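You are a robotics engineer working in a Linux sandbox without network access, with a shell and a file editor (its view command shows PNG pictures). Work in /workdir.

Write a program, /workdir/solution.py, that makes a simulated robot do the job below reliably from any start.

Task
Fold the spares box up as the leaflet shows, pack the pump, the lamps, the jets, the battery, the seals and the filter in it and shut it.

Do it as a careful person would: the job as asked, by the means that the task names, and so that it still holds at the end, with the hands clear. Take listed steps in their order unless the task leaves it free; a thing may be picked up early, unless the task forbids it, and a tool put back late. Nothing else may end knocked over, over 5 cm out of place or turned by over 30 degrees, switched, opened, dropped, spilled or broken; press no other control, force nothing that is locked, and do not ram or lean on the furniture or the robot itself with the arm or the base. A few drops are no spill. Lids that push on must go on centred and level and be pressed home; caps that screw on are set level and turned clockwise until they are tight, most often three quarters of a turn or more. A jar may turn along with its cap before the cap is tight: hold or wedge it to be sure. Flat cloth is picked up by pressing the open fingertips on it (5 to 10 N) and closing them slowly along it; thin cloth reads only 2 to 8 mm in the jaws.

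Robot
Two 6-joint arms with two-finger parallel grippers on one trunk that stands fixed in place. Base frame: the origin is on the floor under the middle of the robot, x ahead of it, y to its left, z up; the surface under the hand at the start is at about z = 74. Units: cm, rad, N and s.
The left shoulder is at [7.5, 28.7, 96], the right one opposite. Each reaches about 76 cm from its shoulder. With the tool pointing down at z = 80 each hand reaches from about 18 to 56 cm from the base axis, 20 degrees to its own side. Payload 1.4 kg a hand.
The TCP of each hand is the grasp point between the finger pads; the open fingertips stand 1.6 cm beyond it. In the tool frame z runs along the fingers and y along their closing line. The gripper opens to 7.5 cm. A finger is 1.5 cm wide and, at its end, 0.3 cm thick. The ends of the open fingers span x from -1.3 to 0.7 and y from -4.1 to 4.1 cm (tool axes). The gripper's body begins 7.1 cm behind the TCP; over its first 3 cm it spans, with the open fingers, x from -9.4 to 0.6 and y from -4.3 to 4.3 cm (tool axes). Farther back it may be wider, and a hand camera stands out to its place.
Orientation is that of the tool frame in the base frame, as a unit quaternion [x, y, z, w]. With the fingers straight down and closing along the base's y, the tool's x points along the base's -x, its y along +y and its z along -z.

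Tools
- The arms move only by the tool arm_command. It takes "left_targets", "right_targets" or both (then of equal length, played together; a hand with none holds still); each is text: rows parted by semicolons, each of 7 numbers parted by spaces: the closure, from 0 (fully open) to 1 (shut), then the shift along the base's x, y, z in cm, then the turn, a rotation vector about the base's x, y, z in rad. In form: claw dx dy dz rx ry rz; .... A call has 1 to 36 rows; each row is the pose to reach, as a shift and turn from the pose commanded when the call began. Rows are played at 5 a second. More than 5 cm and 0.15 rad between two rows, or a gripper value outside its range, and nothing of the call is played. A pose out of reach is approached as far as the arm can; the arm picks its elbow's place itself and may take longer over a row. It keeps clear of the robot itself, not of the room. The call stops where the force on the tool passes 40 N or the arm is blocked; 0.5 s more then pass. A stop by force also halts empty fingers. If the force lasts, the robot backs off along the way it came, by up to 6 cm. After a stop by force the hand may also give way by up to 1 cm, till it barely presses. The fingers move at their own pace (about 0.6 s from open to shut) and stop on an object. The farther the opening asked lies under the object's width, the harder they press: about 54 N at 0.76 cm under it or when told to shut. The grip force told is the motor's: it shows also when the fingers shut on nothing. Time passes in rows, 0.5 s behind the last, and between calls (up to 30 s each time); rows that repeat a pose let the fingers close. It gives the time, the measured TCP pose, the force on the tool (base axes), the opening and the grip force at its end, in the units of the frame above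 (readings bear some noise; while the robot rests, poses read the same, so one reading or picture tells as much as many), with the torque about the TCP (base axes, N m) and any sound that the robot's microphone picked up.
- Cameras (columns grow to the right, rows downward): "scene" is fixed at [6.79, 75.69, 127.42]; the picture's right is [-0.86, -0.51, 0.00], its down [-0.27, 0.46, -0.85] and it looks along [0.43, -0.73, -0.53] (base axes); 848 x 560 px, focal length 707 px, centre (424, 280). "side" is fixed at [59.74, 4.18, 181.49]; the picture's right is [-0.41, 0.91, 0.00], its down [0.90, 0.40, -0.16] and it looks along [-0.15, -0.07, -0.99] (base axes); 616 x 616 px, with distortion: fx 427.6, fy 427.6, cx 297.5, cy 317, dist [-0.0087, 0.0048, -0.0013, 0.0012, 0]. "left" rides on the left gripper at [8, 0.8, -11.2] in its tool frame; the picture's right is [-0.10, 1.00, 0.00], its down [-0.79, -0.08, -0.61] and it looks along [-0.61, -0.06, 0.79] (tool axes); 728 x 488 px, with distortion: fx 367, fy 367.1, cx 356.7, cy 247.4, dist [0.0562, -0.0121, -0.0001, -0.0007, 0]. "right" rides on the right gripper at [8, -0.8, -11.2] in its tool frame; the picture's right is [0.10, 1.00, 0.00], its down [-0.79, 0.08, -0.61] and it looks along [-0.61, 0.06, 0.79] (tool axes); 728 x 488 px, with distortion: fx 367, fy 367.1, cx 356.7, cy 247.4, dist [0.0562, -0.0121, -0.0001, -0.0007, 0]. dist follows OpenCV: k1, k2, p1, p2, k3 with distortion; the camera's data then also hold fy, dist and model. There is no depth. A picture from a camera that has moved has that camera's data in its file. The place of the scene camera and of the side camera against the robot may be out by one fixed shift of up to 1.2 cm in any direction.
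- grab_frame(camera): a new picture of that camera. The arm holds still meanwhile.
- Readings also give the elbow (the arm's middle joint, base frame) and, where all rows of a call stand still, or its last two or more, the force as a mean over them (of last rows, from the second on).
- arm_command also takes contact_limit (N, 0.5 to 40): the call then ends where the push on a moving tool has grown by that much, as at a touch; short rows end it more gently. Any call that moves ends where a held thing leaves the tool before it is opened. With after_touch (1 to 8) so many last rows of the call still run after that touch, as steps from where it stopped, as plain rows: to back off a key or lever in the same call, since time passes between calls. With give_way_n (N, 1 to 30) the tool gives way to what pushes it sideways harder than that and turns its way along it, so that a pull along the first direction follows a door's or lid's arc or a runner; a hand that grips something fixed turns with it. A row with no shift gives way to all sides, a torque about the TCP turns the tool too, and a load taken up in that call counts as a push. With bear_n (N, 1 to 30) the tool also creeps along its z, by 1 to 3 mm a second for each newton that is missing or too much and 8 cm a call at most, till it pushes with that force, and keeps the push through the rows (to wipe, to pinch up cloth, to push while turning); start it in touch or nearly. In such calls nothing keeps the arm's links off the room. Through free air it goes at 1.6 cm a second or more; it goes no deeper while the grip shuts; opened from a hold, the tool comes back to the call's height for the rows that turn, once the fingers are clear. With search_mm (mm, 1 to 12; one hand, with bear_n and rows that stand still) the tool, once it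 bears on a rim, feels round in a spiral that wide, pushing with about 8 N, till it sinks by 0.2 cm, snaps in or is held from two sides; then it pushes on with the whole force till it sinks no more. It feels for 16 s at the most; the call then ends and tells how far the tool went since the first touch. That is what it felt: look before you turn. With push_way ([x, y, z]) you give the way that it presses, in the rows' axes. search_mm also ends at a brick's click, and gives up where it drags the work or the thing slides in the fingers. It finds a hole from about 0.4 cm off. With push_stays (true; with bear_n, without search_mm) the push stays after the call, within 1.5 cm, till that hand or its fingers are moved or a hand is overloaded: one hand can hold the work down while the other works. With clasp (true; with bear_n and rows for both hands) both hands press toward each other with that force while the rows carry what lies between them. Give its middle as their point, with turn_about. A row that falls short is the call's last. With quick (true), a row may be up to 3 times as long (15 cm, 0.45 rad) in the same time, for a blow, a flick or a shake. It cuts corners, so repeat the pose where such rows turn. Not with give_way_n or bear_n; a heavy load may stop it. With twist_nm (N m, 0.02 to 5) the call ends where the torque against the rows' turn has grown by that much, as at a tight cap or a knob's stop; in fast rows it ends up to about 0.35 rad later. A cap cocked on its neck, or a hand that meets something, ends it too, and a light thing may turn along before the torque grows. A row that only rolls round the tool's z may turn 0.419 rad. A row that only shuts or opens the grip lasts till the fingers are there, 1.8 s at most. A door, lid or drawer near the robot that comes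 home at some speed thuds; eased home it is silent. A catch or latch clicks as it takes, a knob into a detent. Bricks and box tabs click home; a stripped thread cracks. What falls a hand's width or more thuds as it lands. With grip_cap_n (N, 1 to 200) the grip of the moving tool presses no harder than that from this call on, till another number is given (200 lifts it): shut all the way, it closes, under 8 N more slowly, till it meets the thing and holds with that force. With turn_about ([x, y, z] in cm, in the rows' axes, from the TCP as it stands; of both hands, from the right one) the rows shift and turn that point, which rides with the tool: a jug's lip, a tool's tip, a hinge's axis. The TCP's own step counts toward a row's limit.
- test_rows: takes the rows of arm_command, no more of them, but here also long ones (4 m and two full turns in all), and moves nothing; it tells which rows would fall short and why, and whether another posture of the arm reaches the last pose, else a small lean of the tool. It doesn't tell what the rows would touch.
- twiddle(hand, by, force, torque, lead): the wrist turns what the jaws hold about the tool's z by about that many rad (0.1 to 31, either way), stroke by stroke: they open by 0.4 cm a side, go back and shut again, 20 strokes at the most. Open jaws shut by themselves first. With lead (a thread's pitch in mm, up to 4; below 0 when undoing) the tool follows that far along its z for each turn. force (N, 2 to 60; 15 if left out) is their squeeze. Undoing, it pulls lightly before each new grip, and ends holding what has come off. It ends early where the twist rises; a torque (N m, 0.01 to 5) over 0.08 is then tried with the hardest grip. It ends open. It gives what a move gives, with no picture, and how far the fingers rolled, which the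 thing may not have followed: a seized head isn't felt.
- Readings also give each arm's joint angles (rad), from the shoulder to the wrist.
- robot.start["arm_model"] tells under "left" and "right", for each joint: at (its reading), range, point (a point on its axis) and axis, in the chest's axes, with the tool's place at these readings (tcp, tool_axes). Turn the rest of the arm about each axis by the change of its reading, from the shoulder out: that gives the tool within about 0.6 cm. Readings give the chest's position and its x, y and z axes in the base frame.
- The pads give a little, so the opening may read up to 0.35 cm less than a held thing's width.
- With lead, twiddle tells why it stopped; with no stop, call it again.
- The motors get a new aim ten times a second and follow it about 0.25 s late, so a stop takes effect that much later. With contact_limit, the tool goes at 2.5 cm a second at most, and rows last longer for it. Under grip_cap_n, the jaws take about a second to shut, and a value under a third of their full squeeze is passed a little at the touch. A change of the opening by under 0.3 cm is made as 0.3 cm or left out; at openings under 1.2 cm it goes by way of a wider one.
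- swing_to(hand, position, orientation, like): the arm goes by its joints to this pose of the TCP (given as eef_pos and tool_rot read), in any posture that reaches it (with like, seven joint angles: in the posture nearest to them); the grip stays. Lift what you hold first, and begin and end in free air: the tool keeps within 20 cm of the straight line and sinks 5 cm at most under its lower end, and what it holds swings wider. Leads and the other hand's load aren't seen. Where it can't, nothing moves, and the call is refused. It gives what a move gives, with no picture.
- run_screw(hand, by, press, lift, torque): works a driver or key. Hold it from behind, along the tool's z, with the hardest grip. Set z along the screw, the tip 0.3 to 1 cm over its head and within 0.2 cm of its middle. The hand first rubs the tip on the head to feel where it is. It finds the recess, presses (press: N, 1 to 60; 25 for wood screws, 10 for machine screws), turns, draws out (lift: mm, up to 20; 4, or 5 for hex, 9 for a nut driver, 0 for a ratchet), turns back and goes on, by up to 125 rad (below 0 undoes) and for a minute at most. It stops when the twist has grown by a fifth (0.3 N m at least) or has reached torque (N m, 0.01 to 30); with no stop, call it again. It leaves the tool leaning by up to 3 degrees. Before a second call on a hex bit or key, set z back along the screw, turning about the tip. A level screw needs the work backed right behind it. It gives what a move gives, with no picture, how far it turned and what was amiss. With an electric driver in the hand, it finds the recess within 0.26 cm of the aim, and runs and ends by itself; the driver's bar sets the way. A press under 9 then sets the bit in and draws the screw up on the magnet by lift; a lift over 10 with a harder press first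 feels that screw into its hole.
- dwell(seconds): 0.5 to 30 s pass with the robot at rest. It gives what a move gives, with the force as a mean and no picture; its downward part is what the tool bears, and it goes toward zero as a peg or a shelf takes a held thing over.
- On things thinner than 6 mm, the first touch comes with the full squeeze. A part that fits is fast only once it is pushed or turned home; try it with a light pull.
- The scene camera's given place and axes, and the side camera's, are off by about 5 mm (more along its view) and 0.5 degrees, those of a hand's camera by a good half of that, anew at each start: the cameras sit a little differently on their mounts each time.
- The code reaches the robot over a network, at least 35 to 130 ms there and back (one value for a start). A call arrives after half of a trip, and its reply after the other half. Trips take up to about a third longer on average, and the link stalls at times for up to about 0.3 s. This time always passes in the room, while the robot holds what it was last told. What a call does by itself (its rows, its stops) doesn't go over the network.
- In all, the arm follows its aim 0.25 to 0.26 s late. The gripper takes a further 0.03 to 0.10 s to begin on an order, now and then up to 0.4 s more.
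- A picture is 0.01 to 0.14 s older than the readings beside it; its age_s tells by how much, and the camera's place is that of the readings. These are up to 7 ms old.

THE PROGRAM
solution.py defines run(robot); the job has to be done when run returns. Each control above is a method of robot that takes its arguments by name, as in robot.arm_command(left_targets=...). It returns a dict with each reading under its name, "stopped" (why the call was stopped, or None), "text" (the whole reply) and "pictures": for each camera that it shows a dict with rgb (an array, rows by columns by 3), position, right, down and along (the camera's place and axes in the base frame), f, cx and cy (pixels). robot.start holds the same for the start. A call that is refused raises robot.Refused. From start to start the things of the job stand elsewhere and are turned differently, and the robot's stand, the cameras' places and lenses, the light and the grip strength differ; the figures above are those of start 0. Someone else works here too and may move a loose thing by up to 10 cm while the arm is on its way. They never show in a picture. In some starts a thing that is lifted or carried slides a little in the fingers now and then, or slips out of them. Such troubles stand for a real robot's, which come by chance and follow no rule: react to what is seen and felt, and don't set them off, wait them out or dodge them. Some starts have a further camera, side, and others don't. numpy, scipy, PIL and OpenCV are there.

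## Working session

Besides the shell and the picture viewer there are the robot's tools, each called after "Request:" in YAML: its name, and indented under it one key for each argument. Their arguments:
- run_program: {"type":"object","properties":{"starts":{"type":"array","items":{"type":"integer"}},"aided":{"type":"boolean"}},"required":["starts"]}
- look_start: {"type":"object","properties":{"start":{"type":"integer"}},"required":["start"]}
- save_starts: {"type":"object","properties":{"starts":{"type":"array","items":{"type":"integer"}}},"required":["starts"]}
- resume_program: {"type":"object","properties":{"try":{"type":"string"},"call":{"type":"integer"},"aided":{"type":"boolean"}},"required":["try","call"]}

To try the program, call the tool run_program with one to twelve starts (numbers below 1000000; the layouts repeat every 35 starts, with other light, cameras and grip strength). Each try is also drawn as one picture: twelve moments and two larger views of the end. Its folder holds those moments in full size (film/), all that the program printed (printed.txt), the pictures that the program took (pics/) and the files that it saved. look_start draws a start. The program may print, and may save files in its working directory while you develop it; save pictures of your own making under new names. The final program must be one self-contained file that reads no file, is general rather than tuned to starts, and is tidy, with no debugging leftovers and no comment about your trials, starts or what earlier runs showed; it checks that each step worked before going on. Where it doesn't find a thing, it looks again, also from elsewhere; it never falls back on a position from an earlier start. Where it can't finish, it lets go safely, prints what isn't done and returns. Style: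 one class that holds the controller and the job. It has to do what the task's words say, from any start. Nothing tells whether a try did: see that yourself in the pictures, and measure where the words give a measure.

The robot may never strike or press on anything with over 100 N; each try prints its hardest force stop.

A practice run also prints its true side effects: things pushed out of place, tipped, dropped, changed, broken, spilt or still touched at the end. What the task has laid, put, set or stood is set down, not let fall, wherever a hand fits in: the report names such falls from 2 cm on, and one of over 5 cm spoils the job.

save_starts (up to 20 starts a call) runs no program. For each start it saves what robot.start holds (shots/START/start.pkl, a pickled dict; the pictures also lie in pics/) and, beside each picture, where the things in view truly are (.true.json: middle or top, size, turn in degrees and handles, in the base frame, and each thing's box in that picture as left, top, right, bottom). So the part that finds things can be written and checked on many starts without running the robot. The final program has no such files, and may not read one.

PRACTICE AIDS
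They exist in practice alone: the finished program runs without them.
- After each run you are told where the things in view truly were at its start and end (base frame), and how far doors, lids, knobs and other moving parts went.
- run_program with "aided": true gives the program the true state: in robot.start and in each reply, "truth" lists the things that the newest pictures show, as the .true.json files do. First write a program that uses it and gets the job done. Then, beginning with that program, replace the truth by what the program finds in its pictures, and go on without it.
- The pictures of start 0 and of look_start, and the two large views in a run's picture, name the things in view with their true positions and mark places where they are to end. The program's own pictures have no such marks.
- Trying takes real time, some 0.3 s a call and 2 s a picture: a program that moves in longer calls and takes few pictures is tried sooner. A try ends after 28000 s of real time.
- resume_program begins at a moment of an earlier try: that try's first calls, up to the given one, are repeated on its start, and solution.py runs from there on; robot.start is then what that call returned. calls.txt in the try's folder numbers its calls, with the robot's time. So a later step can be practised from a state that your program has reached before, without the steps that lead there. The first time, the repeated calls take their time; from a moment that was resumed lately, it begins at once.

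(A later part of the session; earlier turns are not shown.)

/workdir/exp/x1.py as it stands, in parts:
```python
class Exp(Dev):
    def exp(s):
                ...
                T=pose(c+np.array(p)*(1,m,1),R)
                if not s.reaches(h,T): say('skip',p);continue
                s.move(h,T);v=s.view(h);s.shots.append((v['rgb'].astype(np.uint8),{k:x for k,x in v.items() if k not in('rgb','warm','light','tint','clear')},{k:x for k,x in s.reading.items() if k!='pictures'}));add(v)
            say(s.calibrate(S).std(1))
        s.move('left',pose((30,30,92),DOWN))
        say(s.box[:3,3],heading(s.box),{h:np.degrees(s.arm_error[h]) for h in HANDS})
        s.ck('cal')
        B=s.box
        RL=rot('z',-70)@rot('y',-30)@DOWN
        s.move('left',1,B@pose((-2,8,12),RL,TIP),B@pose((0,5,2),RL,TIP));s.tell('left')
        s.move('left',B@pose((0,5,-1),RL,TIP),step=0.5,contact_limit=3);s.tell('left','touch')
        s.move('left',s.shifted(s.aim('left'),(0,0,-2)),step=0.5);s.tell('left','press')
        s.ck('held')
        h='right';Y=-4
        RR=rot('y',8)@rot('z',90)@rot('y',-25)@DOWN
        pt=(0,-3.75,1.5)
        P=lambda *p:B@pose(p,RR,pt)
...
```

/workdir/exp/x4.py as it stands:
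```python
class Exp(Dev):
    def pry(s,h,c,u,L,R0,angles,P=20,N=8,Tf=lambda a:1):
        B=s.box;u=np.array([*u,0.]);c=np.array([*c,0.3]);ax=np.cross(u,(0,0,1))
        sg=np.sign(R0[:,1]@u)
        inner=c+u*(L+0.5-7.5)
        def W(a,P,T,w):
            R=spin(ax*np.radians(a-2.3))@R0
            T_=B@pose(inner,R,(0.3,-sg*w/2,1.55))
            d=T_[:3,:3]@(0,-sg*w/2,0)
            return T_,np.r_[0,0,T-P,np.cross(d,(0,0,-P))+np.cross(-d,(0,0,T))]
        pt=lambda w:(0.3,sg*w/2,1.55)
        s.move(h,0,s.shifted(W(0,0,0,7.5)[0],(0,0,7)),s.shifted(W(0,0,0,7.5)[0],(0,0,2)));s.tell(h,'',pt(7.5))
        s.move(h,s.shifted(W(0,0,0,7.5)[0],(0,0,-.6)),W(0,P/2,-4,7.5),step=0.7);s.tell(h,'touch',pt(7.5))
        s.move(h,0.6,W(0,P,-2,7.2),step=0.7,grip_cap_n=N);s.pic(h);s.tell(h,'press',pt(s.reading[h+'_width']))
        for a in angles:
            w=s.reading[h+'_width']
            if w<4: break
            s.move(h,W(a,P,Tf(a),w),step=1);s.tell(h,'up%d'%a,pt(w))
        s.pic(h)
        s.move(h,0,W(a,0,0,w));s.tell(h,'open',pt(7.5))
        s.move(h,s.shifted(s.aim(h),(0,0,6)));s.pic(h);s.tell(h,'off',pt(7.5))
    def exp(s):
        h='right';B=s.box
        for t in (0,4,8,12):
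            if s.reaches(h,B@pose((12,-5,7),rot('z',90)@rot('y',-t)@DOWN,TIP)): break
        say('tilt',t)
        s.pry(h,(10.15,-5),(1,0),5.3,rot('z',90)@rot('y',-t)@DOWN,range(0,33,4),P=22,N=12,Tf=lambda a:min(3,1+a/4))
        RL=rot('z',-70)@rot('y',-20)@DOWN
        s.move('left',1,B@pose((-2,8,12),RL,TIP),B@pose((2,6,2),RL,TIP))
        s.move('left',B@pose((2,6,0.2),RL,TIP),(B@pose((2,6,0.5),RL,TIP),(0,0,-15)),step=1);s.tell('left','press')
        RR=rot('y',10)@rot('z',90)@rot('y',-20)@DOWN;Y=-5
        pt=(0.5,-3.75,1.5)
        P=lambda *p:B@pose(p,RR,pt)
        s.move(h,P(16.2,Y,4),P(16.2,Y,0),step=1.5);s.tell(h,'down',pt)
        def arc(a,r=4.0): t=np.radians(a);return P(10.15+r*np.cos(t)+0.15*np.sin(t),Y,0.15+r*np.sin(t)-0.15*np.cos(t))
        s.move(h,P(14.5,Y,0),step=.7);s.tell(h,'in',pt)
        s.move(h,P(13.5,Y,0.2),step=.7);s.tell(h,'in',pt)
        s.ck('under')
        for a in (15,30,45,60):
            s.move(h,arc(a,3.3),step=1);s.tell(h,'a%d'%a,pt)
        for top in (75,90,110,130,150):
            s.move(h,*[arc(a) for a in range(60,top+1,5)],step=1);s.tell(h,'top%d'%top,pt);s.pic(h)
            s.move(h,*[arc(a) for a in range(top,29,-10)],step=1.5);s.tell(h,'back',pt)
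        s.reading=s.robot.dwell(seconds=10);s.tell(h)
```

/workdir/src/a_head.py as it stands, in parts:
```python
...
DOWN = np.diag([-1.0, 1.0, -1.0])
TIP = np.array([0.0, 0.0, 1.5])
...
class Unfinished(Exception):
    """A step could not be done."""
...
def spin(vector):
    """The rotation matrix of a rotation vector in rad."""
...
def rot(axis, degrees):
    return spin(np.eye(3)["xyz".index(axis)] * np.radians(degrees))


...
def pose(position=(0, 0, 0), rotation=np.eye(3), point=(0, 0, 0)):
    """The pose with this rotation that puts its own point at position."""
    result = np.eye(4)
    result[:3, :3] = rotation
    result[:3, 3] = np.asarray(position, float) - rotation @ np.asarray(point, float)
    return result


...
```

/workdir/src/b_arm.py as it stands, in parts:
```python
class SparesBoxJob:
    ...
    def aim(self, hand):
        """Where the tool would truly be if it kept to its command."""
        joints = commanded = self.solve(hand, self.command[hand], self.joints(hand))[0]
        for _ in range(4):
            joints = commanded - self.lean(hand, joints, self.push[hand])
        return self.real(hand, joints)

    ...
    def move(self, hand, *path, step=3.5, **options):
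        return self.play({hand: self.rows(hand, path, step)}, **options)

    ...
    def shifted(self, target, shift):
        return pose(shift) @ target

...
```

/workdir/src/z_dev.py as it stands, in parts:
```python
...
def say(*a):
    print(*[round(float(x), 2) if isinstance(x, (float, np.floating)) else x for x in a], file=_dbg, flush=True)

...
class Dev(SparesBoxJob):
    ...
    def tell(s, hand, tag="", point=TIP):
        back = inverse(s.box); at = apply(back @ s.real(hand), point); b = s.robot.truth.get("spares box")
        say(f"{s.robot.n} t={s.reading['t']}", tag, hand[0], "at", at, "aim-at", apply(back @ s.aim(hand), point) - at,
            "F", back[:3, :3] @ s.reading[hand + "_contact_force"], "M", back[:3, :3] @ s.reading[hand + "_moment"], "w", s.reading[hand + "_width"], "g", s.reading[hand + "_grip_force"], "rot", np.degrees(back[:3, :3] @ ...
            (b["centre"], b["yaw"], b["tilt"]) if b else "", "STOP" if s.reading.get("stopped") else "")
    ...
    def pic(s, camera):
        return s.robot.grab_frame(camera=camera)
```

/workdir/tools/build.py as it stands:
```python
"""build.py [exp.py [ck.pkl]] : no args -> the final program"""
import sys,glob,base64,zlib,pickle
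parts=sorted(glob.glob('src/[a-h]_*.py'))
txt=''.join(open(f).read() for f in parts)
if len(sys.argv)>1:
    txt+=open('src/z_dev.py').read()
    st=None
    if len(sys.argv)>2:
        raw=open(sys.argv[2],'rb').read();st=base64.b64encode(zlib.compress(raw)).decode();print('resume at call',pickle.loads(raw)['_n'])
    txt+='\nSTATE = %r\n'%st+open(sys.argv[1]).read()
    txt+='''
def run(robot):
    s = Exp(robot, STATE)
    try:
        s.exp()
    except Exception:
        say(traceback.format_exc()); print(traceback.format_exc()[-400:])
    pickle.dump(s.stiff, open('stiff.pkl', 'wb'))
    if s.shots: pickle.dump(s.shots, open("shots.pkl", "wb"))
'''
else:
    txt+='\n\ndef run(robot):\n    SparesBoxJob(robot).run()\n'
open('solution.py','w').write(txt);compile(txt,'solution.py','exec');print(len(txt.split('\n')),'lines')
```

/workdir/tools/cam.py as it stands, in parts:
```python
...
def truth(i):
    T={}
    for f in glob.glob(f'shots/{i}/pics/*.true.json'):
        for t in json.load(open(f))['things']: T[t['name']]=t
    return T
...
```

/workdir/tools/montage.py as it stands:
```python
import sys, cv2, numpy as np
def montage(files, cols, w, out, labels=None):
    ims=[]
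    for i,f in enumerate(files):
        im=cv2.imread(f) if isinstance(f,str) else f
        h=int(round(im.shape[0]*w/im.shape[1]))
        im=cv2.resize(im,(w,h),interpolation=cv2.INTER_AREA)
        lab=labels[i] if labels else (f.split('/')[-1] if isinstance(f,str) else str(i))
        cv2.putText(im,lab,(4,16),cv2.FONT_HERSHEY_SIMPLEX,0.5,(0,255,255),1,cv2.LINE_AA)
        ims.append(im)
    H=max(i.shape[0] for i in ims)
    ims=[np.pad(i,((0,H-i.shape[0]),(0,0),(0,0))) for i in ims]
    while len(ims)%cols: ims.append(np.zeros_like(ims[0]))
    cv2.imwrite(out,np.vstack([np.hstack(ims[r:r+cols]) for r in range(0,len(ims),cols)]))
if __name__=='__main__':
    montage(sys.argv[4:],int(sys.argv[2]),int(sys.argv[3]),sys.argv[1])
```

```bash
cd /workdir; R=$(ls -d runs/* | tail -1); cat $R/dbg.txt | cut -c1-220; python3 tools/montage.py tmp/m.png 3 600 $(ls $R/pics/*right.png | tail -6)
```

```text
tilt 0
32 t=46.1  r at [16.33 -5.03  2.29] aim-at [-0.38  0.03 -0.29] F [-0.37 -0.87  1.4 ] M [-0.04  0.    0.01] w 7.49 g 0.0 rot [ 0.1 -0.4 -0.3] |  | ([34.9, 1.3, 74.1], -9.0, 0) 
33 t=48.8 touch r at [16.01 -4.98  0.02] aim-at [-0.11 -0.06 -0.04] F [-0.79  1.19 13.3 ] M [ 0.02 -0.16 -0.07] w 7.49 g 0.0 rot [ 0.2 -0.2 -0. ] |  | ([34.9, 1.3, 74.1], -9.0, 0) 
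35 t=50.2 press r at [15.53 -5.12 -0.04] aim-at [-0.42 -0.11 -0.01] F [-0.24  1.58 25.  ] M [-0.1   0.87 -0.11] w 6.63 g 7.6 rot [ 0.3 -1.  -0.2] |  | ([34.9, 1.3, 74.1], -9.0, 0) 
36 t=51.1 up0 r at [15.39 -5.    0.09] aim-at [-0.39 -0.07 -0.08] F [ 0.71  1.32 21.6 ] M [-0.06  0.76 -0.1 ] w 6.63 g 7.2 rot [-0.1 -1.2 -0.1] | S+=1 | ([34.9, 1.3, 74.1], -9.0, 0) 
37 t=52.0 up4 r at [15.43 -4.98  0.52] aim-at [-0.48 -0.15 -0.07] F [ 1.1   1.38 20.4 ] M [-0.09  0.78 -0.04] w 6.37 g 8.3 rot [ 0.5 -0.8 -0. ] | S+=5 | ([34.9, 1.3, 74.1], -9.0, 0) 
38 t=53.0 up8 r at [15.18 -4.99  0.97] aim-at [-0.55 -0.17 -0.11] F [ 0.23 -0.17 19.7 ] M [-0.07  0.76 -0.03] w 6.37 g 7.2 rot [ 0.6 -1.1 -0.1] | S+=11 | ([34.9, 1.3, 74.1], -9.0, 0) 
39 t=54.0 up12 r at [14.69 -4.99  1.32] aim-at [-0.17 -0.23 -0.05] F [-0.68  1.11 19.8 ] M [-0.02  0.55 -0.01] w 5.07 g 0.0 rot [ 0.4 -1.1 -0.2] |  | ([34.8, 1.4, 74.1], -9.0, 0) 
40 t=55.0 up16 r at [13.15 -5.    1.29] aim-at [-0.06 -0.31  0.06] F [-0.05  1.   18.5 ] M [ 0.01  0.31 -0.02] w 3.46 g 0.1 rot [ 0.6 -0.6  0.1] |  | ([34.8, 1.4, 74.1], -9.0, 0) 
42 t=56.8 open r at [15.21 -4.77  3.32] aim-at [-1.54 -0.23 -1.35] F [1.88 0.29 1.2 ] M [-0.02 -0.    0.01] w 7.46 g 0.1 rot [ 0.3 -3.9 -0.2] |  | ([34.7, 1.4, 74.1], -9.0, 0) 
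44 t=57.8 off r at [13.98 -5.46  7.56] aim-at [-0.31  0.46  0.41] F [ 0.81  0.63 -1.4 ] M [ 0.   -0.01  0.03] w 7.49 g 0.0 rot [-0.8 -0.3  0.2] |  | ([34.7, 1.4, 74.1], -9.0, 0) 
   ! 45 left hand out of reach, approached as far as the arm can: row 13 (row 13: the arm would meet the other arm; short by 2.4 cm and 0.0 rad)
46 t=63.0 press l at [-5.89 10.23  7.22] aim-at [ 7.62 -4.11 -6.81] F [ 1.32 -0.71 -1.  ] M [ 0.   -0.02 -0.04] w 0.0 g 45.6 rot [ 3.9  6.9 -0.1] |  | ([34.7, 1.4, 74.1], -9.0, 0) 
47 t=65.6 down r at [16.34 -4.93  0.37] aim-at [-0.14 -0.07 -0.37] F [-0.61  0.01  1.2 ] M [-0.01  0.04  0.  ] w 7.49 g 0.0 rot [ 0.1 -0.4 -0.1] |  | ([34.7, 1.4, 74.1], -9.0, 0) 
48 t=66.8 in r at [15.49 -4.81  0.34] aim-at [-0.99 -0.19 -0.34] F [1.85 1.1  0.6 ] M [-0.03 -0.1   0.01] w 7.49 g 0.5 rot [ 0.9 -1.9 -0.1] |  | ([34.7, 1.4, 74.1], -9.0, 0) 
49 t=67.8 in r at [14.13 -5.07  0.3 ] aim-at [-0.63  0.07 -0.1 ] F [ 1.07  0.27 -0.1 ] M [0. 0. 0.] w 7.49 g 0.2 rot [ 0.3 -1.3 -0.1] |  | ([33.9, 1.7, 74.2], -10.0, 0) 
== checkpoint under call 49 t 67.8
50 t=68.5 a15 r at [13.8  -5.21  0.62] aim-at [-0.42  0.21  0.24] F [ 1.04 -0.85 -0.7 ] M [-0.    0.01 -0.02] w 7.49 g 0.2 rot [-0.1 -0.8 -0.1] |  | ([33.6, 1.7, 74.2], -11.0, 0) 
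51 t=69.3 a30 r at [13.16 -4.97  1.4 ] aim-at [-0.08 -0.03  0.27] F [ 2.37  1.68 -1.4 ] M [-0.02 -0.01  0.01] w 7.49 g 0.1 rot [-0.3 -0.4  0. ] |  | ([33.6, 1.7, 74.2], -11.0, 0) 
52 t=70.1 a45 r at [12.75 -4.99  2.14] aim-at [-0.17 -0.01  0.24] F [ 2.4   1.48 -0.1 ] M [-0.03 -0.04  0.01] w 7.49 g 0.1 rot [-0.3 -0.4  0. ] |  | ([33.6, 1.7, 74.2], -11.0, 0) 
53 t=70.8 a60 r at [11.81 -5.2   2.77] aim-at [0.12 0.2  0.17] F [ 1.22  0.59 -0.6 ] M [-0.04  0.    0.02] w 7.49 g 0.0 rot [-0.5 -0.  -0.1] |  | ([33.6, 1.7, 74.2], -11.0, 0) 
54 t=72.2 top75 r at [11.45 -5.37  3.58] aim-at [-0.12  0.37  0.39] F [ 1.06  0.97 -0.1 ] M [0.02 0.   0.  ] w 7.49 g 0.0 rot [-0.6  0.1 -0.2] |  | ([33.6, 1.7, 74.2], -11.0, 0) 
56 t=73.9 back r at [13.64 -5.02  2.61] aim-at [-0.12  0.02 -0.29] F [-0.71 -0.01  0.  ] M [0.02 0.03 0.  ] w 7.49 g 0.1 rot [-0.2 -0.6 -0.3] |  | ([33.6, 1.7, 74.2], -11.0, 0) 
57 t=76.0 top90 r at [10.34 -5.4   3.85] aim-at [-0.04  0.4   0.3 ] F [ 1.62  0.66 -0.8 ] M [-0.05  0.01  0.03] w 7.49 g 0.1 rot [-0.5  0.1 -0.1] |  | ([33.6, 1.7, 74.2], -11.0, 0) 
59 t=78.1 back r at [13.72 -5.2   2.12] aim-at [-0.03  0.2  -0.1 ] F [-0.55 -1.    1.6 ] M [-0.02 -0.01  0.01] w 7.49 g 0.0 rot [-0.3 -0.5 -0.2] |  | ([33.6, 1.7, 74.2], -11.0, 0) 
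60 t=81.3 top110 r at [ 8.91 -5.2   3.62] aim-at [0.01 0.2  0.34] F [0.83 0.53 0.2 ] M [ 0.   -0.01  0.01] w 7.49 g 0.1 rot [-0.3  0.3 -0.1] |  | ([33.6, 1.7, 74.2], -11.0, 0) 
62 t=83.7 back r at [13.81 -5.13  2.11] aim-at [-0.12  0.13 -0.09] F [-1.22 -1.3   0.  ] M [-0.02  0.03  0.02] w 7.49 g 0.1 rot [-0.3 -0.5 -0.2] |  | ([33.6, 1.7, 74.2], -11.0, 0) 
63 t=87.7 top130 r at [ 7.61 -5.23  2.98] aim-at [0.08 0.23 0.33] F [1.37 0.31 0.5 ] M [0.04 0.01 0.01] w 7.49 g 0.1 rot [-0.3  0.4 -0.1] |  | ([33.6, 1.7, 74.2], -11.0, 0) 
65 t=90.6 back r at [13.76 -5.05  2.15] aim-at [-0.08  0.05 -0.13] F [-2.07 -1.64  0.  ] M [-0.03  0.03  0.01] w 7.49 g 0.1 rot [-0.3 -0.5 -0.2] |  | ([33.6, 1.7, 74.2], -11.0, 0) 
66 t=95.4 top150 r at [ 6.69 -5.13  2.02] aim-at [0.07 0.13 0.26] F [0.18 0.13 0.1 ] M [ 0.03  0.02 -0.02] w 7.49 g 0.1 rot [ 0.   0.2 -0.1] |  | ([33.6, 1.7, 74.2], -11.0, 0) 
68 t=98.6 back r at [13.6  -5.05  2.01] aim-at [0.09 0.05 0.01] F [-1.75 -0.47  0.6 ] M [-0.04 -0.01  0.02] w 7.49 g 0.0 rot [-0.5 -0.2  0. ] |  | ([33.6, 1.7, 74.2], -11.0, 0) 
69 t=109.2  r at [ 9.98 -4.65  2.9 ] aim-at [ 0.04  0.12 -0.06] F [-0.57 -0.9   0.4 ] M [0.01 0.03 0.  ] w 7.49 g 0.1 rot [-0.5 -0.2 -0.1] |  | ([33.6, 1.7, 74.2], -11.0, 0) 
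```

```bash
cd /workdir; python3 - <<'E'
s=open('exp/x4.py').read()
s=s.replace("s.move(h,W(a,P,Tf(a),w),step=1);","s.move(h,W(a,P,Tf(a),w),step=1,grip_cap_n=min(26,N+0.8*a));")
s=s.replace("if w<4: break","if w<4: raise Unfinished('slipped')")
s=s.replace("range(0,33,4),P=22,N=12,Tf=lambda a:min(3,1+a/4))","range(4,29,4),P=27,N=13,Tf=lambda a:min(5,1+a/4))\n        s.move(h,B@pose((12,-14,9),rot('z',90)@rot('y',-20)@DOWN,TIP))")
s=s.replace("RL=rot('z',-70)@rot('y',-20)@DOWN","RL=rot('z',-70)@rot('y',-30)@DOWN")
s=s.replace("(2,6,","(0,6,")
open('exp/x4.py','w').write(s)
E
python3 tools/build.py exp/x4.py runs/010_start10/ck_cal.pkl
```

```text
resume at call 31
766 lines
```

Request:
resume_program:
  try: "runs/010_start10"
  call: 31
  aided: true

```text
start 10: the program ran to its end; ended at 56 s after 8 calls; force stops 0; side effects: spares box is still touched; picture: runs/021_start10/film.png
truly, at the start (base frame, cm): spares box middle [34.9, 1.3, 74.1], turned -9.0 degrees; pump middle [64.8, 42.1, 75.0], turned -92.0 degrees; spares box inside top [34.9, 1.5, 74.3], turned -9.0 degrees; lamps middle [21.8, 36.0, 74.8], turned 100.0 degrees; jets middle [48.6, 41.2, 74.9], turned -56.0 degrees; battery middle [47.7, -23.5, 75.0], turned -49.0 degrees; seals middle [22.6, -26.4, 74.8], turned 124.0 degrees; filter middle [32.2, -39.1, 75.0], turned -131.0 degrees; spares box left back ear middle [23.9, 13.9, 74.1], turned to 0.0 degrees (shut 90.0, open 0.0); spares box back wall middle [36.5, 12.0, 74.1], turned to -0.0 degrees (shut 90.0, open 0.0); spares box left lid wing middle [26.5, 24.3, 74.1], turned to 0.0 degrees (shut 90.0, open 0.0); spares box lid middle [38.1, 22.2, 74.1], turned to 0.0 degrees (shut 90.0, open 0.0);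 spares box left side middle [22.2, 3.3, 74.1], turned to 0.0 degrees (shut 90.0, open 0.0); spares box lid flap middle [39.6, 32.0, 74.1], turned to 0.0 degrees (shut 90.0, open 0.0); spares box right back ear middle [49.2, 10.0, 74.1], turned to 0.0 degrees (shut 90.0, open 0.0); spares box right lid wing middle [49.7, 20.8, 74.1], turned to 0.0 degrees (shut 90.0, open 0.0)
truly, at the end (base frame, cm): spares box middle [34.9, 1.3, 74.1], turned -9.0 degrees; pump middle [64.8, 42.1, 75.0], turned -92.0 degrees; spares box inside top [34.9, 1.5, 74.3], turned -9.0 degrees; lamps middle [21.8, 36.0, 74.8], turned 100.0 degrees; jets middle [48.6, 41.2, 74.9], turned -56.0 degrees; battery middle [47.7, -23.5, 75.0], turned -49.0 degrees; seals middle [22.6, -26.4, 74.8], turned 124.0 degrees; filter middle [32.2, -39.1, 75.0], turned -131.0 degrees; spares box right side middle [47.6, -0.6, 74.2], turned to 0.1 degrees (shut 90.0, open 0.0); spares box right front ear middle [45.9, -11.2, 74.2], turned to 0.0 degrees (shut 90.0, open 0.0); spares box front wall middle [33.3, -9.4, 74.2], turned to 0.3 degrees (shut 90.0, open 0.0); spares box wall top middle [32.8, -12.3, 74.2], turned to -0.0 degrees (shut 90.0, open 0.0); spares box inner wall middle [32.4, -15.2, 74.2], turned to -0.0 degrees (shut 90.0, open 0.0); spares box right back ear middle [49.2, 10.0, 74.2], turned to 0.0 degrees (shut 90.0, open 0.0); spares box left lid wing middle [26.5, 24.3, 74.2], turned to -0.0 degrees (shut 90.0, open 0.0); spares box back wall middle [36.5, 12.0, 74.2], turned to 0.0 degrees (shut 90.0, open 0.0)
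truly, parts that move: spares box left back ear turns from 90 (shut) to 0 (open) degrees: 0 at the start, 0 to 0 on the way, 0 at the end; spares box back wall turns from 90 (shut) to 0 (open) degrees: -0 at the start, -0 to -0 on the way, 0 at the end; spares box left lid wing turns from 90 (shut) to 0 (open) degrees: 0 at the start, 0 to 0 on the way, -0 at the end; spares box lid turns from 90 (shut) to 0 (open) degrees: 0 at the start, 0 to 0 on the way, 0 at the end; spares box left side turns from 90 (shut) to 0 (open) degrees: 0 at the start, 0 to 0 on the way, 0 at the end; spares box lid flap turns from 90 (shut) to 0 (open) degrees: 0 at the start, 0 to 0 on the way, -0 at the end; spares box right back ear turns from 90 (shut) to 0 (open) degrees: 0 at the start, 0 to 0 on the way, 0 at the end; spares box right lid wing turns from 90 (shut) to 0 (open) degrees: 0 at the start, 0 to 0 on the way, 0 at the end
ion.py", line 738, in exp
    s.pry(h,(10.15,-5),(1,0),5.3,rot('z',90)@rot('y',-t)@DOWN,range(4,29,4),P=27,N=13,Tf=lambda a:min(5,1+a/4))
    ~~~~~^^^^^^^^^^^^^^^^^^^^^^^^^^^^^^^^^^^^^^^^^^^^^^^^^^^^^^^^^^^^^^^^^^^^^^^^^^^^^^^^^^^^^^^^^^^^^^^^^^^^^^
  File "solution.py", line 728, in pry
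    if w<4: raise Unfinished('slipped')
            ^^^^^^^^^^^^^^^^^^^^^^^^^^^
<run_path>.Unfinished: slipped
```

```bash
cd /workdir; R=$(ls -d runs/* | tail -1); cat $R/dbg.txt | cut -c1-220; python3 tools/montage.py tmp/m.png 3 600 $(ls $R/pics/*right.png | tail -6)
```

```text
tilt 0
32 t=46.1  r at [16.33 -5.03  2.29] aim-at [-0.38  0.03 -0.29] F [-0.37 -0.87  1.4 ] M [-0.04  0.    0.01] w 7.49 g 0.0 rot [ 0.1 -0.4 -0.3] |  | ([34.9, 1.3, 74.1], -9.0, 0) 
33 t=49.0 touch r at [16.06 -5.11 -0.08] aim-at [-0.2   0.04  0.05] F [-1.73  0.04 15.7 ] M [ 0.05 -0.05 -0.08] w 7.49 g 0.0 rot [ 0.1 -0.3 -0.3] |  | ([34.9, 1.3, 74.1], -9.0, 0) 
35 t=50.7 press r at [15.27 -5.18 -0.29] aim-at [-0.49 -0.4   0.13] F [ 0.25  1.66 28.9 ] M [-0.09  1.02 -0.09] w 6.68 g 12.9 rot [ 0.6 -1.4  0. ] |  | ([34.9, 1.3, 74.1], -9.0, 0) 
36 t=52.0 up4 r at [15.36 -5.04  0.44] aim-at [-0.66 -0.37 -0.09] F [-1.25  0.21 23.4 ] M [-0.03  0.89 -0.04] w 6.66 g 11.7 rot [ 1.  -1.5 -0.1] | S+=6 | ([34.9, 1.3, 74.1], -9.0, 0) 
37 t=53.0 up8 r at [15.21 -5.04  0.84] aim-at [-0.66 -0.49 -0.09] F [ 0.64  1.11 23.8 ] M [-0.1   0.95 -0.09] w 6.63 g 15.6 rot [ 1.2 -1.2 -0.2] | S+=10 | ([34.9, 1.3, 74.1], -9.0, 0) 
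38 t=55.0 up12 r at [14.73 -5.15  1.17] aim-at [-0.28 -0.4  -0.02] F [-3.71 -2.19 21.9 ] M [0.06 0.48 0.04] w 4.68 g 0.0 rot [ 0.7 -1.5 -0.2] |  | ([34.9, 1.3, 74.1], -9.0, 0) 
39 t=56.1 up16 r at [12.85 -5.    1.14] aim-at [-0.44 -0.65 -0.03] F [-0.81  0.68 21.5 ] M [-0.01  0.36 -0.04] w 3.07 g 0.0 rot [ 1.4 -1.3 -0. ] |  | ([34.9, 1.3, 74.1], -9.0, 0) 
Traceback (most recent call last):
  File "solution.py", line 761, in run
    s.exp()
    ~~~~~^^
  File "solution.py", line 738, in exp
    s.pry(h,(10.15,-5),(1,0),5.3,rot('z',90)@rot('y',-t)@DOWN,range(4,29,4),P=27,N=13,Tf=lambda a:min(5,1+a/4))
    ~~~~~^^^^^^^^^^^^^^^^^^^^^^^^^^^^^^^^^^^^^^^^^^^^^^^^^^^^^^^^^^^^^^^^^^^^^^^^^^^^^^^^^^^^^^^^^^^^^^^^^^^^^^
  File "solution.py", line 728, in pry
    if w<4: raise Unfinished('slipped')
            ^^^^^^^^^^^^^^^^^^^^^^^^^^^
<run_path>.Unfinished: slipped
```

```bash
cd /workdir; cat > exp/x5.py <<'E'
class Exp(Dev):
    def pry(s,h,c,u,L,R0,angles,P=20,N=8,Tf=lambda a:1,T0=-8):
        B=s.box;u=np.array([*u,0.]);c=np.array([*c,0.3]);ax=np.cross(u,(0,0,1))
        sg=np.sign(R0[:,1]@u)
        inner=c+u*(L+0.5-7.5)
        def W(a,P,T,w):
            R=spin(ax*np.radians(a-2.3))@R0
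            T_=B@pose(inner,R,(0.0,-sg*w/2,1.55))
            d=T_[:3,:3]@(0,-sg*w/2,0)
            return T_,np.r_[0,0,T-P,np.cross(d,(0,0,-P))+np.cross(-d,(0,0,T))]
        pt=lambda w:(0.0,sg*w/2,1.55)
        s.move(h,0,s.shifted(W(0,0,0,7.5)[0],(0,0,5)),s.shifted(W(0,0,0,7.5)[0],(0,0,2)))
        s.move(h,s.shifted(W(0,0,0,7.5)[0],(0,0,-.6)),W(0,P,T0,7.5),step=0.7);s.tell(h,'touch',pt(7.5))
        s.move(h,0.6,W(0,P,T0,7.0),step=0.7,grip_cap_n=N);s.pic(h);s.tell(h,'press',pt(s.reading[h+'_width']))
        for a in angles:
            w=s.reading[h+'_width']
            if w<4.5: break
            s.move(h,W(a,P,Tf(a),w),step=1);s.tell(h,'up%d'%a,pt(w))
            if a==8: s.pic(h)
        s.move(h,0,W(a,0,0,w));s.tell(h,'open',pt(7.5))
        s.move(h,s.shifted(s.aim(h),(0,0,4)));s.pic(h);s.tell(h,'off',pt(7.5))
    def exp(s):
        h='right'
        s.pry(h,(10.15,-5),(1,0),5.3,rot('z',90)@DOWN,range(0,29,2),P=22,N=12,Tf=lambda a:min(5,1+a/4),T0=-10)
E
python3 tools/build.py exp/x5.py runs/010_start10/ck_cal.pkl
```

```text
resume at call 31
745 lines
```

Request:
resume_program:
  try: "runs/010_start10"
  call: 31
  aided: true

```text
start 10: the program ran to its end; ended at 60 s after 14 calls; force stops 0; side effects: none; picture: runs/022_start10/film.png
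truly, at the start (base frame, cm): spares box middle [34.9, 1.3, 74.1], turned -9.0 degrees; pump middle [64.8, 42.1, 75.0], turned -92.0 degrees; spares box inside top [34.9, 1.5, 74.3], turned -9.0 degrees; lamps middle [21.8, 36.0, 74.8], turned 100.0 degrees; jets middle [48.6, 41.2, 74.9], turned -56.0 degrees; battery middle [47.7, -23.5, 75.0], turned -49.0 degrees; seals middle [22.6, -26.4, 74.8], turned 124.0 degrees; filter middle [32.2, -39.1, 75.0], turned -131.0 degrees; spares box left back ear middle [23.9, 13.9, 74.1], turned to 0.0 degrees (shut 90.0, open 0.0); spares box back wall middle [36.5, 12.0, 74.1], turned to -0.0 degrees (shut 90.0, open 0.0); spares box left lid wing middle [26.5, 24.3, 74.1], turned to 0.0 degrees (shut 90.0, open 0.0); spares box lid middle [38.1, 22.2, 74.1], turned to 0.0 degrees (shut 90.0, open 0.0); spares box left side middle [22.2, 3.3, 74.1], turned to 0.0 degrees (shut 90.0, open 0.0); spares box lid flap middle [39.6, 32.0, 74.1], turned to 0.0 degrees (shut 90.0, open 0.0); spares box right back ear middle [49.2, 10.0, 74.1], turned to 0.0 degrees (shut 90.0, open 0.0); spares box right lid wing middle [49.7, 20.8, 74.1], turned to 0.0 degrees (shut 90.0, open 0.0)
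truly, at the end (base frame, cm): spares box middle [34.8, 1.4, 74.1], turned -9.0 degrees; pump middle [64.8, 42.1, 75.0], turned -92.0 degrees; spares box inside top [34.9, 1.5, 74.3], turned -9.0 degrees; lamps middle [21.8, 36.0, 74.8], turned 100.0 degrees; jets middle [48.6, 41.2, 74.9], turned -56.0 degrees; battery middle [47.7, -23.5, 75.0], turned -49.0 degrees; seals middle [22.6, -26.4, 74.8], turned 124.0 degrees; filter middle [32.2, -39.1, 75.0], turned -131.0 degrees; spares box right front ear middle [45.9, -11.2, 74.2], turned to 0.1 degrees (shut 90.0, open 0.0); spares box right side middle [47.5, -0.6, 74.2], turned to 0.2 degrees (shut 90.0, open 0.0); spares box front wall middle [33.2, -9.4, 74.2], turned to 0.2 degrees (shut 90.0, open 0.0); spares box wall top middle [32.7, -12.3, 74.2], turned to -0.0 degrees (shut 90.0, open 0.0); spares box inner wall middle [32.3, -15.2, 74.2], turned to -0.0 degrees (shut 90.0, open 0.0); spares box right back ear middle [49.1, 10.0, 74.2], turned to 0.0 degrees (shut 90.0, open 0.0); spares box left lid wing middle [26.5, 24.4, 74.2], turned to -0.0 degrees (shut 90.0, open 0.0); spares box lid flap middle [39.6, 32.0, 74.1], turned to -0.0 degrees (shut 90.0, open 0.0)
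truly, parts that move: spares box left back ear turns from 90 (shut) to 0 (open) degrees: 0 at the start, 0 to 0 on the way, 0 at the end; spares box back wall turns from 90 (shut) to 0 (open) degrees: -0 at the start, -0 to -0 on the way, 0 at the end; spares box left lid wing turns from 90 (shut) to 0 (open) degrees: 0 at the start, 0 to 0 on the way, -0 at the end; spares box lid turns from 90 (shut) to 0 (open) degrees: 0 at the start, 0 to 0 on the way, 0 at the end; spares box left side turns from 90 (shut) to 0 (open) degrees: 0 at the start, 0 to 0 on the way, 0 at the end; spares box lid flap turns from 90 (shut) to 0 (open) degrees: 0 at the start, 0 to 0 on the way, -0 at the end; spares box right back ear turns from 90 (shut) to 0 (open) degrees: 0 at the start, 0 to 0 on the way, 0 at the end; spares box right lid wing turns from 90 (shut) to 0 (open) degrees: 0 at the start, 0 to 0 on the way, 0 at the end
```

```bash
cd /workdir; R=$(ls -d runs/* | tail -1); cat $R/dbg.txt | cut -c1-220; python3 - $R <<'E'
import cv2,glob,sys,numpy as np
fs=sorted(glob.glob(sys.argv[1]+'/pics/*right.png'))[:2]
ims=[cv2.resize(cv2.imread(f)[150:250,215:315],None,fx=8,fy=8,interpolation=cv2.INTER_CUBIC) for f in fs]
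cv2.imwrite('tmp/m.png',(255*(np.hstack(ims)/255.)**0.6).astype(np.uint8))
E
```

```text
33 t=49.9 touch r at [15.88 -4.99 -0.37] aim-at [-2.14 -1.92 -0.21] F [ 3.39  2.95 30.  ] M [-0.11  1.08  0.08] w 7.49 g 0.0 rot [ 3.9 -4.7  0.7] |  | ([34.9, 1.3, 74.1], -9.0, 0) 
35 t=51.2 press r at [15.05 -5.1  -0.57] aim-at [-2.02 -1.85  0.05] F [-0.29  0.56 30.  ] M [-0.12  0.97 -0.05] w 6.68 g 9.7 rot [ 4.  -4.4  0.6] |  | ([34.9, 1.3, 74.1], -9.0, 0) 
36 t=53.1 up0 r at [15.39 -4.93  0.1 ] aim-at [-0.33 -0.14 -0.09] F [ 0.47  0.88 21.3 ] M [-0.06  0.76 -0.05] w 6.68 g 9.3 rot [ 0.2 -1.   0. ] | S+=1 | ([34.9, 1.3, 74.1], -9.0, 0) 
37 t=53.9 up2 r at [15.36 -4.86  0.33] aim-at [-0.33 -0.24 -0.1 ] F [ 1.44  1.84 20.  ] M [-0.11  0.79 -0.03] w 6.68 g 8.5 rot [ 0.3 -0.9  0.1] | S+=3 | ([34.9, 1.3, 74.1], -9.0, 0) 
38 t=54.6 up4 r at [15.33 -4.94  0.43] aim-at [-0.34 -0.19  0.02] F [-0.11  0.08 20.3 ] M [-0.07  0.76 -0.02] w 6.68 g 8.4 rot [ 0.2 -0.5  0.1] | S+=5 | ([34.9, 1.3, 74.1], -9.0, 0) 
39 t=55.4 up6 r at [15.35 -4.93  0.72] aim-at [-0.38 -0.21 -0.05] F [ 0.51  1.29 20.2 ] M [-0.1   0.83 -0.06] w 6.66 g 7.6 rot [ 0.5 -0.4  0. ] | S+=8 | ([34.9, 1.3, 74.1], -9.0, 0) 
40 t=56.7 up8 r at [15.16 -5.1   0.83] aim-at [-0.24 -0.05  0.06] F [-1.58 -1.56 19.1 ] M [-0.04  0.53  0.02] w 5.62 g 0.1 rot [ 0.5 -0.5 -0.2] |  | ([34.9, 1.3, 74.1], -9.0, 0) 
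42 t=57.5 up10 r at [13.86 -4.98  0.86] aim-at [-0.02 -0.2   0.11] F [-0.86 -0.34 17.2 ] M [-0.02  0.39 -0.02] w 4.37 g 0.1 rot [ 0.2 -0.3 -0.1] |  | ([34.9, 1.3, 74.1], -9.0, 0) 
43 t=59.3 open r at [15.63 -4.86  2.18] aim-at [-1.33 -0.14 -0.88] F [ 1.41 -0.59  2.  ] M [0.04 0.06 0.03] w 7.46 g 0.0 rot [ 0.2 -2.8  0.2] |  | ([34.8, 1.4, 74.1], -9.0, 0) 
45 t=60.3 off r at [14.61 -5.42  4.78] aim-at [-0.31  0.42  0.52] F [ 0.65 -0.91  0.  ] M [ 0.01 -0.04  0.  ] w 7.49 g 0.1 rot [-1.  -0.3 -0.1] |  | ([34.8, 1.4, 74.1], -9.0, 0) 
```

View /workdir/tmp/m.png

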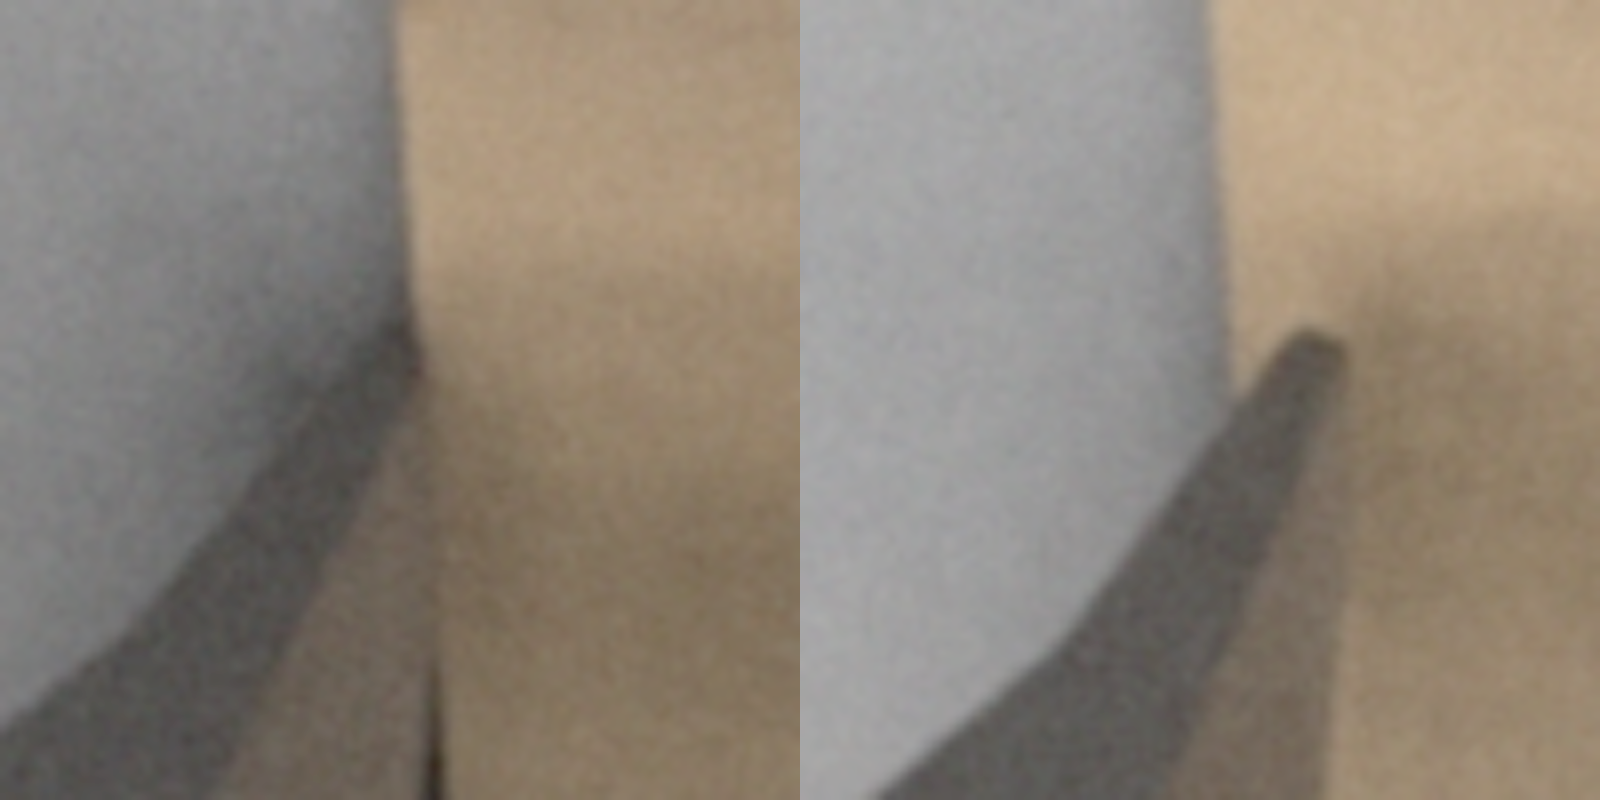

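```bash
cd /workdir; cat > exp/x5.py <<'E'
class Exp(Dev):
    def pry(s,h,c,u,L,R0,groups,P=22,N=8,Tf=lambda a:min(5,1+a/4),T0=-4,pos=None,step=1):
        say('---',c,groups,P,N,pos)
        B=s.box;u=np.array([*u,0.]);c=np.array([*c,0.3]);ax=np.cross(u,(0,0,1))
        sg=np.sign(R0[:,1]@u)
        inner=c+u*(L+0.5-7.5)
        def W(a,P,T,w):
            R=spin(ax*np.radians(a-2.3))@R0
            T_=B@pose(inner,R,(0.0,-sg*w/2,1.55))
            d=T_[:3,:3]@(0,-sg*w/2,0)
            return T_,np.r_[0,0,T-P,np.cross(d,(0,0,-P))+np.cross(-d,(0,0,T))]
        pt=lambda w:(0.0,sg*w/2,1.55)
        s.move(h,0,s.shifted(W(0,0,0,7.5)[0],(0,0,2)))
        s.move(h,s.shifted(W(0,0,0,7.5)[0],(0,0,-.6)),W(0,P+T0,T0,7.5),step=1)
        s.move(h,0.6,W(0,P+T0,T0,7.0),step=0.7,grip_cap_n=N);s.tell(h,'press',pt(s.reading[h+'_width']))
        if pos:
            s.move(h,1-(s.reading[h+'_width']-pos)/7.5,grip_cap_n=200);s.tell(h,'pos',pt(s.reading[h+'_width']))
        for g in groups:
            w=s.reading[h+'_width']
            if w<4.5: break
            s.move(h,*[W(a,P,Tf(a),w) for a in g],step=step);a=g[-1];s.tell(h,'up%d'%a,pt(w))
        s.move(h,0,W(a,0,0,w),s.shifted(W(a,0,0,w)[0],(0,0,2)));s.pic(h);s.tell(h,'open',pt(7.5))
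        f=[t['now'] for k,t in s.robot.truth.items() if k.endswith('right side')][0]
        if f>1:
            T=B@pose((14,-3,0),R0,TIP);s.move(h,1,s.shifted(T,(0,0,4)),s.shifted(T,(0,0,-1)),s.shifted(T,(0,0,4)),0);s.tell(h,'flat')
    def exp(s):
        h='right';A=(h,(10.15,-5),(1,0),5.3)
        s.move(h,s.box@pose((12,-5,7),rot('z',90)@DOWN,TIP));s.pic(h)
        s.pry(*A,rot('z',90)@DOWN,[[0,24]],N=14,step=3)
        s.pry(*A,rot('z',90)@DOWN,[[0,4],[8],[12],[16],[20],[24]],N=12,pos=0.3)
        s.pry(*A,rot('z',90)@rot('y',-10)@DOWN,[[0,4],[8],[12],[16],[20],[24]],N=14)
        s.pry(*A,rot('z',90)@rot('y',4)@DOWN,[[0,4],[8],[12],[16],[20],[24]],N=14)
E
python3 tools/build.py exp/x5.py runs/010_start10/ck_cal.pkl
```

```text
resume at call 31
753 lines
```

Request:
resume_program:
  try: "runs/010_start10"
  call: 31
  aided: true

```text
start 10: the program ran to its end; ended at 107 s after 45 calls; force stops 0; side effects: none; picture: runs/023_start10/film.png
truly, at the start (base frame, cm): spares box middle [34.9, 1.3, 74.1], turned -9.0 degrees; pump middle [64.8, 42.1, 75.0], turned -92.0 degrees; spares box inside top [34.9, 1.5, 74.3], turned -9.0 degrees; lamps middle [21.8, 36.0, 74.8], turned 100.0 degrees; jets middle [48.6, 41.2, 74.9], turned -56.0 degrees; battery middle [47.7, -23.5, 75.0], turned -49.0 degrees; seals middle [22.6, -26.4, 74.8], turned 124.0 degrees; filter middle [32.2, -39.1, 75.0], turned -131.0 degrees; spares box left back ear middle [23.9, 13.9, 74.1], turned to 0.0 degrees (shut 90.0, open 0.0); spares box back wall middle [36.5, 12.0, 74.1], turned to -0.0 degrees (shut 90.0, open 0.0); spares box left lid wing middle [26.5, 24.3, 74.1], turned to 0.0 degrees (shut 90.0, open 0.0); spares box lid middle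 [38.1, 22.2, 74.1], turned to 0.0 degrees (shut 90.0, open 0.0); spares box left side middle [22.2, 3.3, 74.1], turned to 0.0 degrees (shut 90.0, open 0.0); spares box lid flap middle [39.6, 32.0, 74.1], turned to 0.0 degrees (shut 90.0, open 0.0); spares box right back ear middle [49.2, 10.0, 74.1], turned to 0.0 degrees (shut 90.0, open 0.0); spares box right lid wing middle [49.7, 20.8, 74.1], turned to 0.0 degrees (shut 90.0, open 0.0)
truly, at the end (base frame, cm): spares box middle [34.8, 1.4, 74.1], turned -9.0 degrees; pump middle [64.8, 42.1, 75.0], turned -92.0 degrees; spares box inside top [34.8, 1.6, 74.3], turned -9.0 degrees; lamps middle [21.8, 36.0, 74.8], turned 100.0 degrees; jets middle [48.6, 41.2, 74.9], turned -56.0 degrees; battery middle [47.7, -23.5, 75.0], turned -49.0 degrees; seals middle [22.6, -26.4, 74.8], turned 124.0 degrees; filter middle [32.2, -39.1, 75.0], turned -131.0 degrees; spares box right front ear middle [45.7, -11.2, 74.8], turned to 0.4 degrees (shut 90.0, open 0.0); spares box right side middle [47.4, -0.5, 74.8], turned to 14.0 degrees (shut 90.0, open 0.0); spares box front wall middle [33.1, -9.3, 74.2], turned to 0.1 degrees (shut 90.0, open 0.0); spares box wall top middle [32.7, -12.3, 74.2], turned to -0.0 degrees (shut 90.0, open 0.0); spares box inner wall middle [32.2, -15.2, 74.2], turned to -0.0 degrees (shut 90.0, open 0.0); spares box right back ear middle [49.0, 10.1, 74.8], turned to 0.1 degrees (shut 90.0, open 0.0); spares box left lid wing middle [26.4, 24.4, 74.1], turned to -0.0 degrees (shut 90.0, open 0.0); spares box lid flap middle [39.5, 32.0, 74.1], turned to -0.0 degrees (shut 90.0, open 0.0)
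truly, parts that move: spares box left back ear turns from 90 (shut) to 0 (open) degrees: 0 at the start, 0 to 0 on the way, 0 at the end; spares box back wall turns from 90 (shut) to 0 (open) degrees: -0 at the start, -0 to -0 on the way, 0 at the end; spares box left lid wing turns from 90 (shut) to 0 (open) degrees: 0 at the start, 0 to 0 on the way, -0 at the end; spares box lid turns from 90 (shut) to 0 (open) degrees: 0 at the start, 0 to 0 on the way, 0 at the end; spares box left side turns from 90 (shut) to 0 (open) degrees: 0 at the start, 0 to 0 on the way, 0 at the end; spares box lid flap turns from 90 (shut) to 0 (open) degrees: 0 at the start, 0 to 0 on the way, -0 at the end; spares box right back ear turns from 90 (shut) to 0 (open) degrees: 0 at the start, 0 to 0.1 on the way, 0.1 at the end; spares box right lid wing turns from 90 (shut) to 0 (open) degrees: 0 at the start, 0 to 0 on the way, 0 at the end
^^^^^^^^^^^^^^^^^^^^^^^^^^^^^^^^^^^^^^^^^^^^^^^^^^^
  File "solution.py", line 365, in move
    return self.play({hand: self.rows(hand, path, step)}, **options)
                            ~~~~~~~~~^^^^^^^^^^^^^^^^^^
  File "solution.py", line 333, in rows
    raise Unfinished(f"the {hand} hand can't reach {np.round(target[:3, 3])}")
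<run_path>.Unfinished: the right hand can't reach [48. -4. 79.]
```

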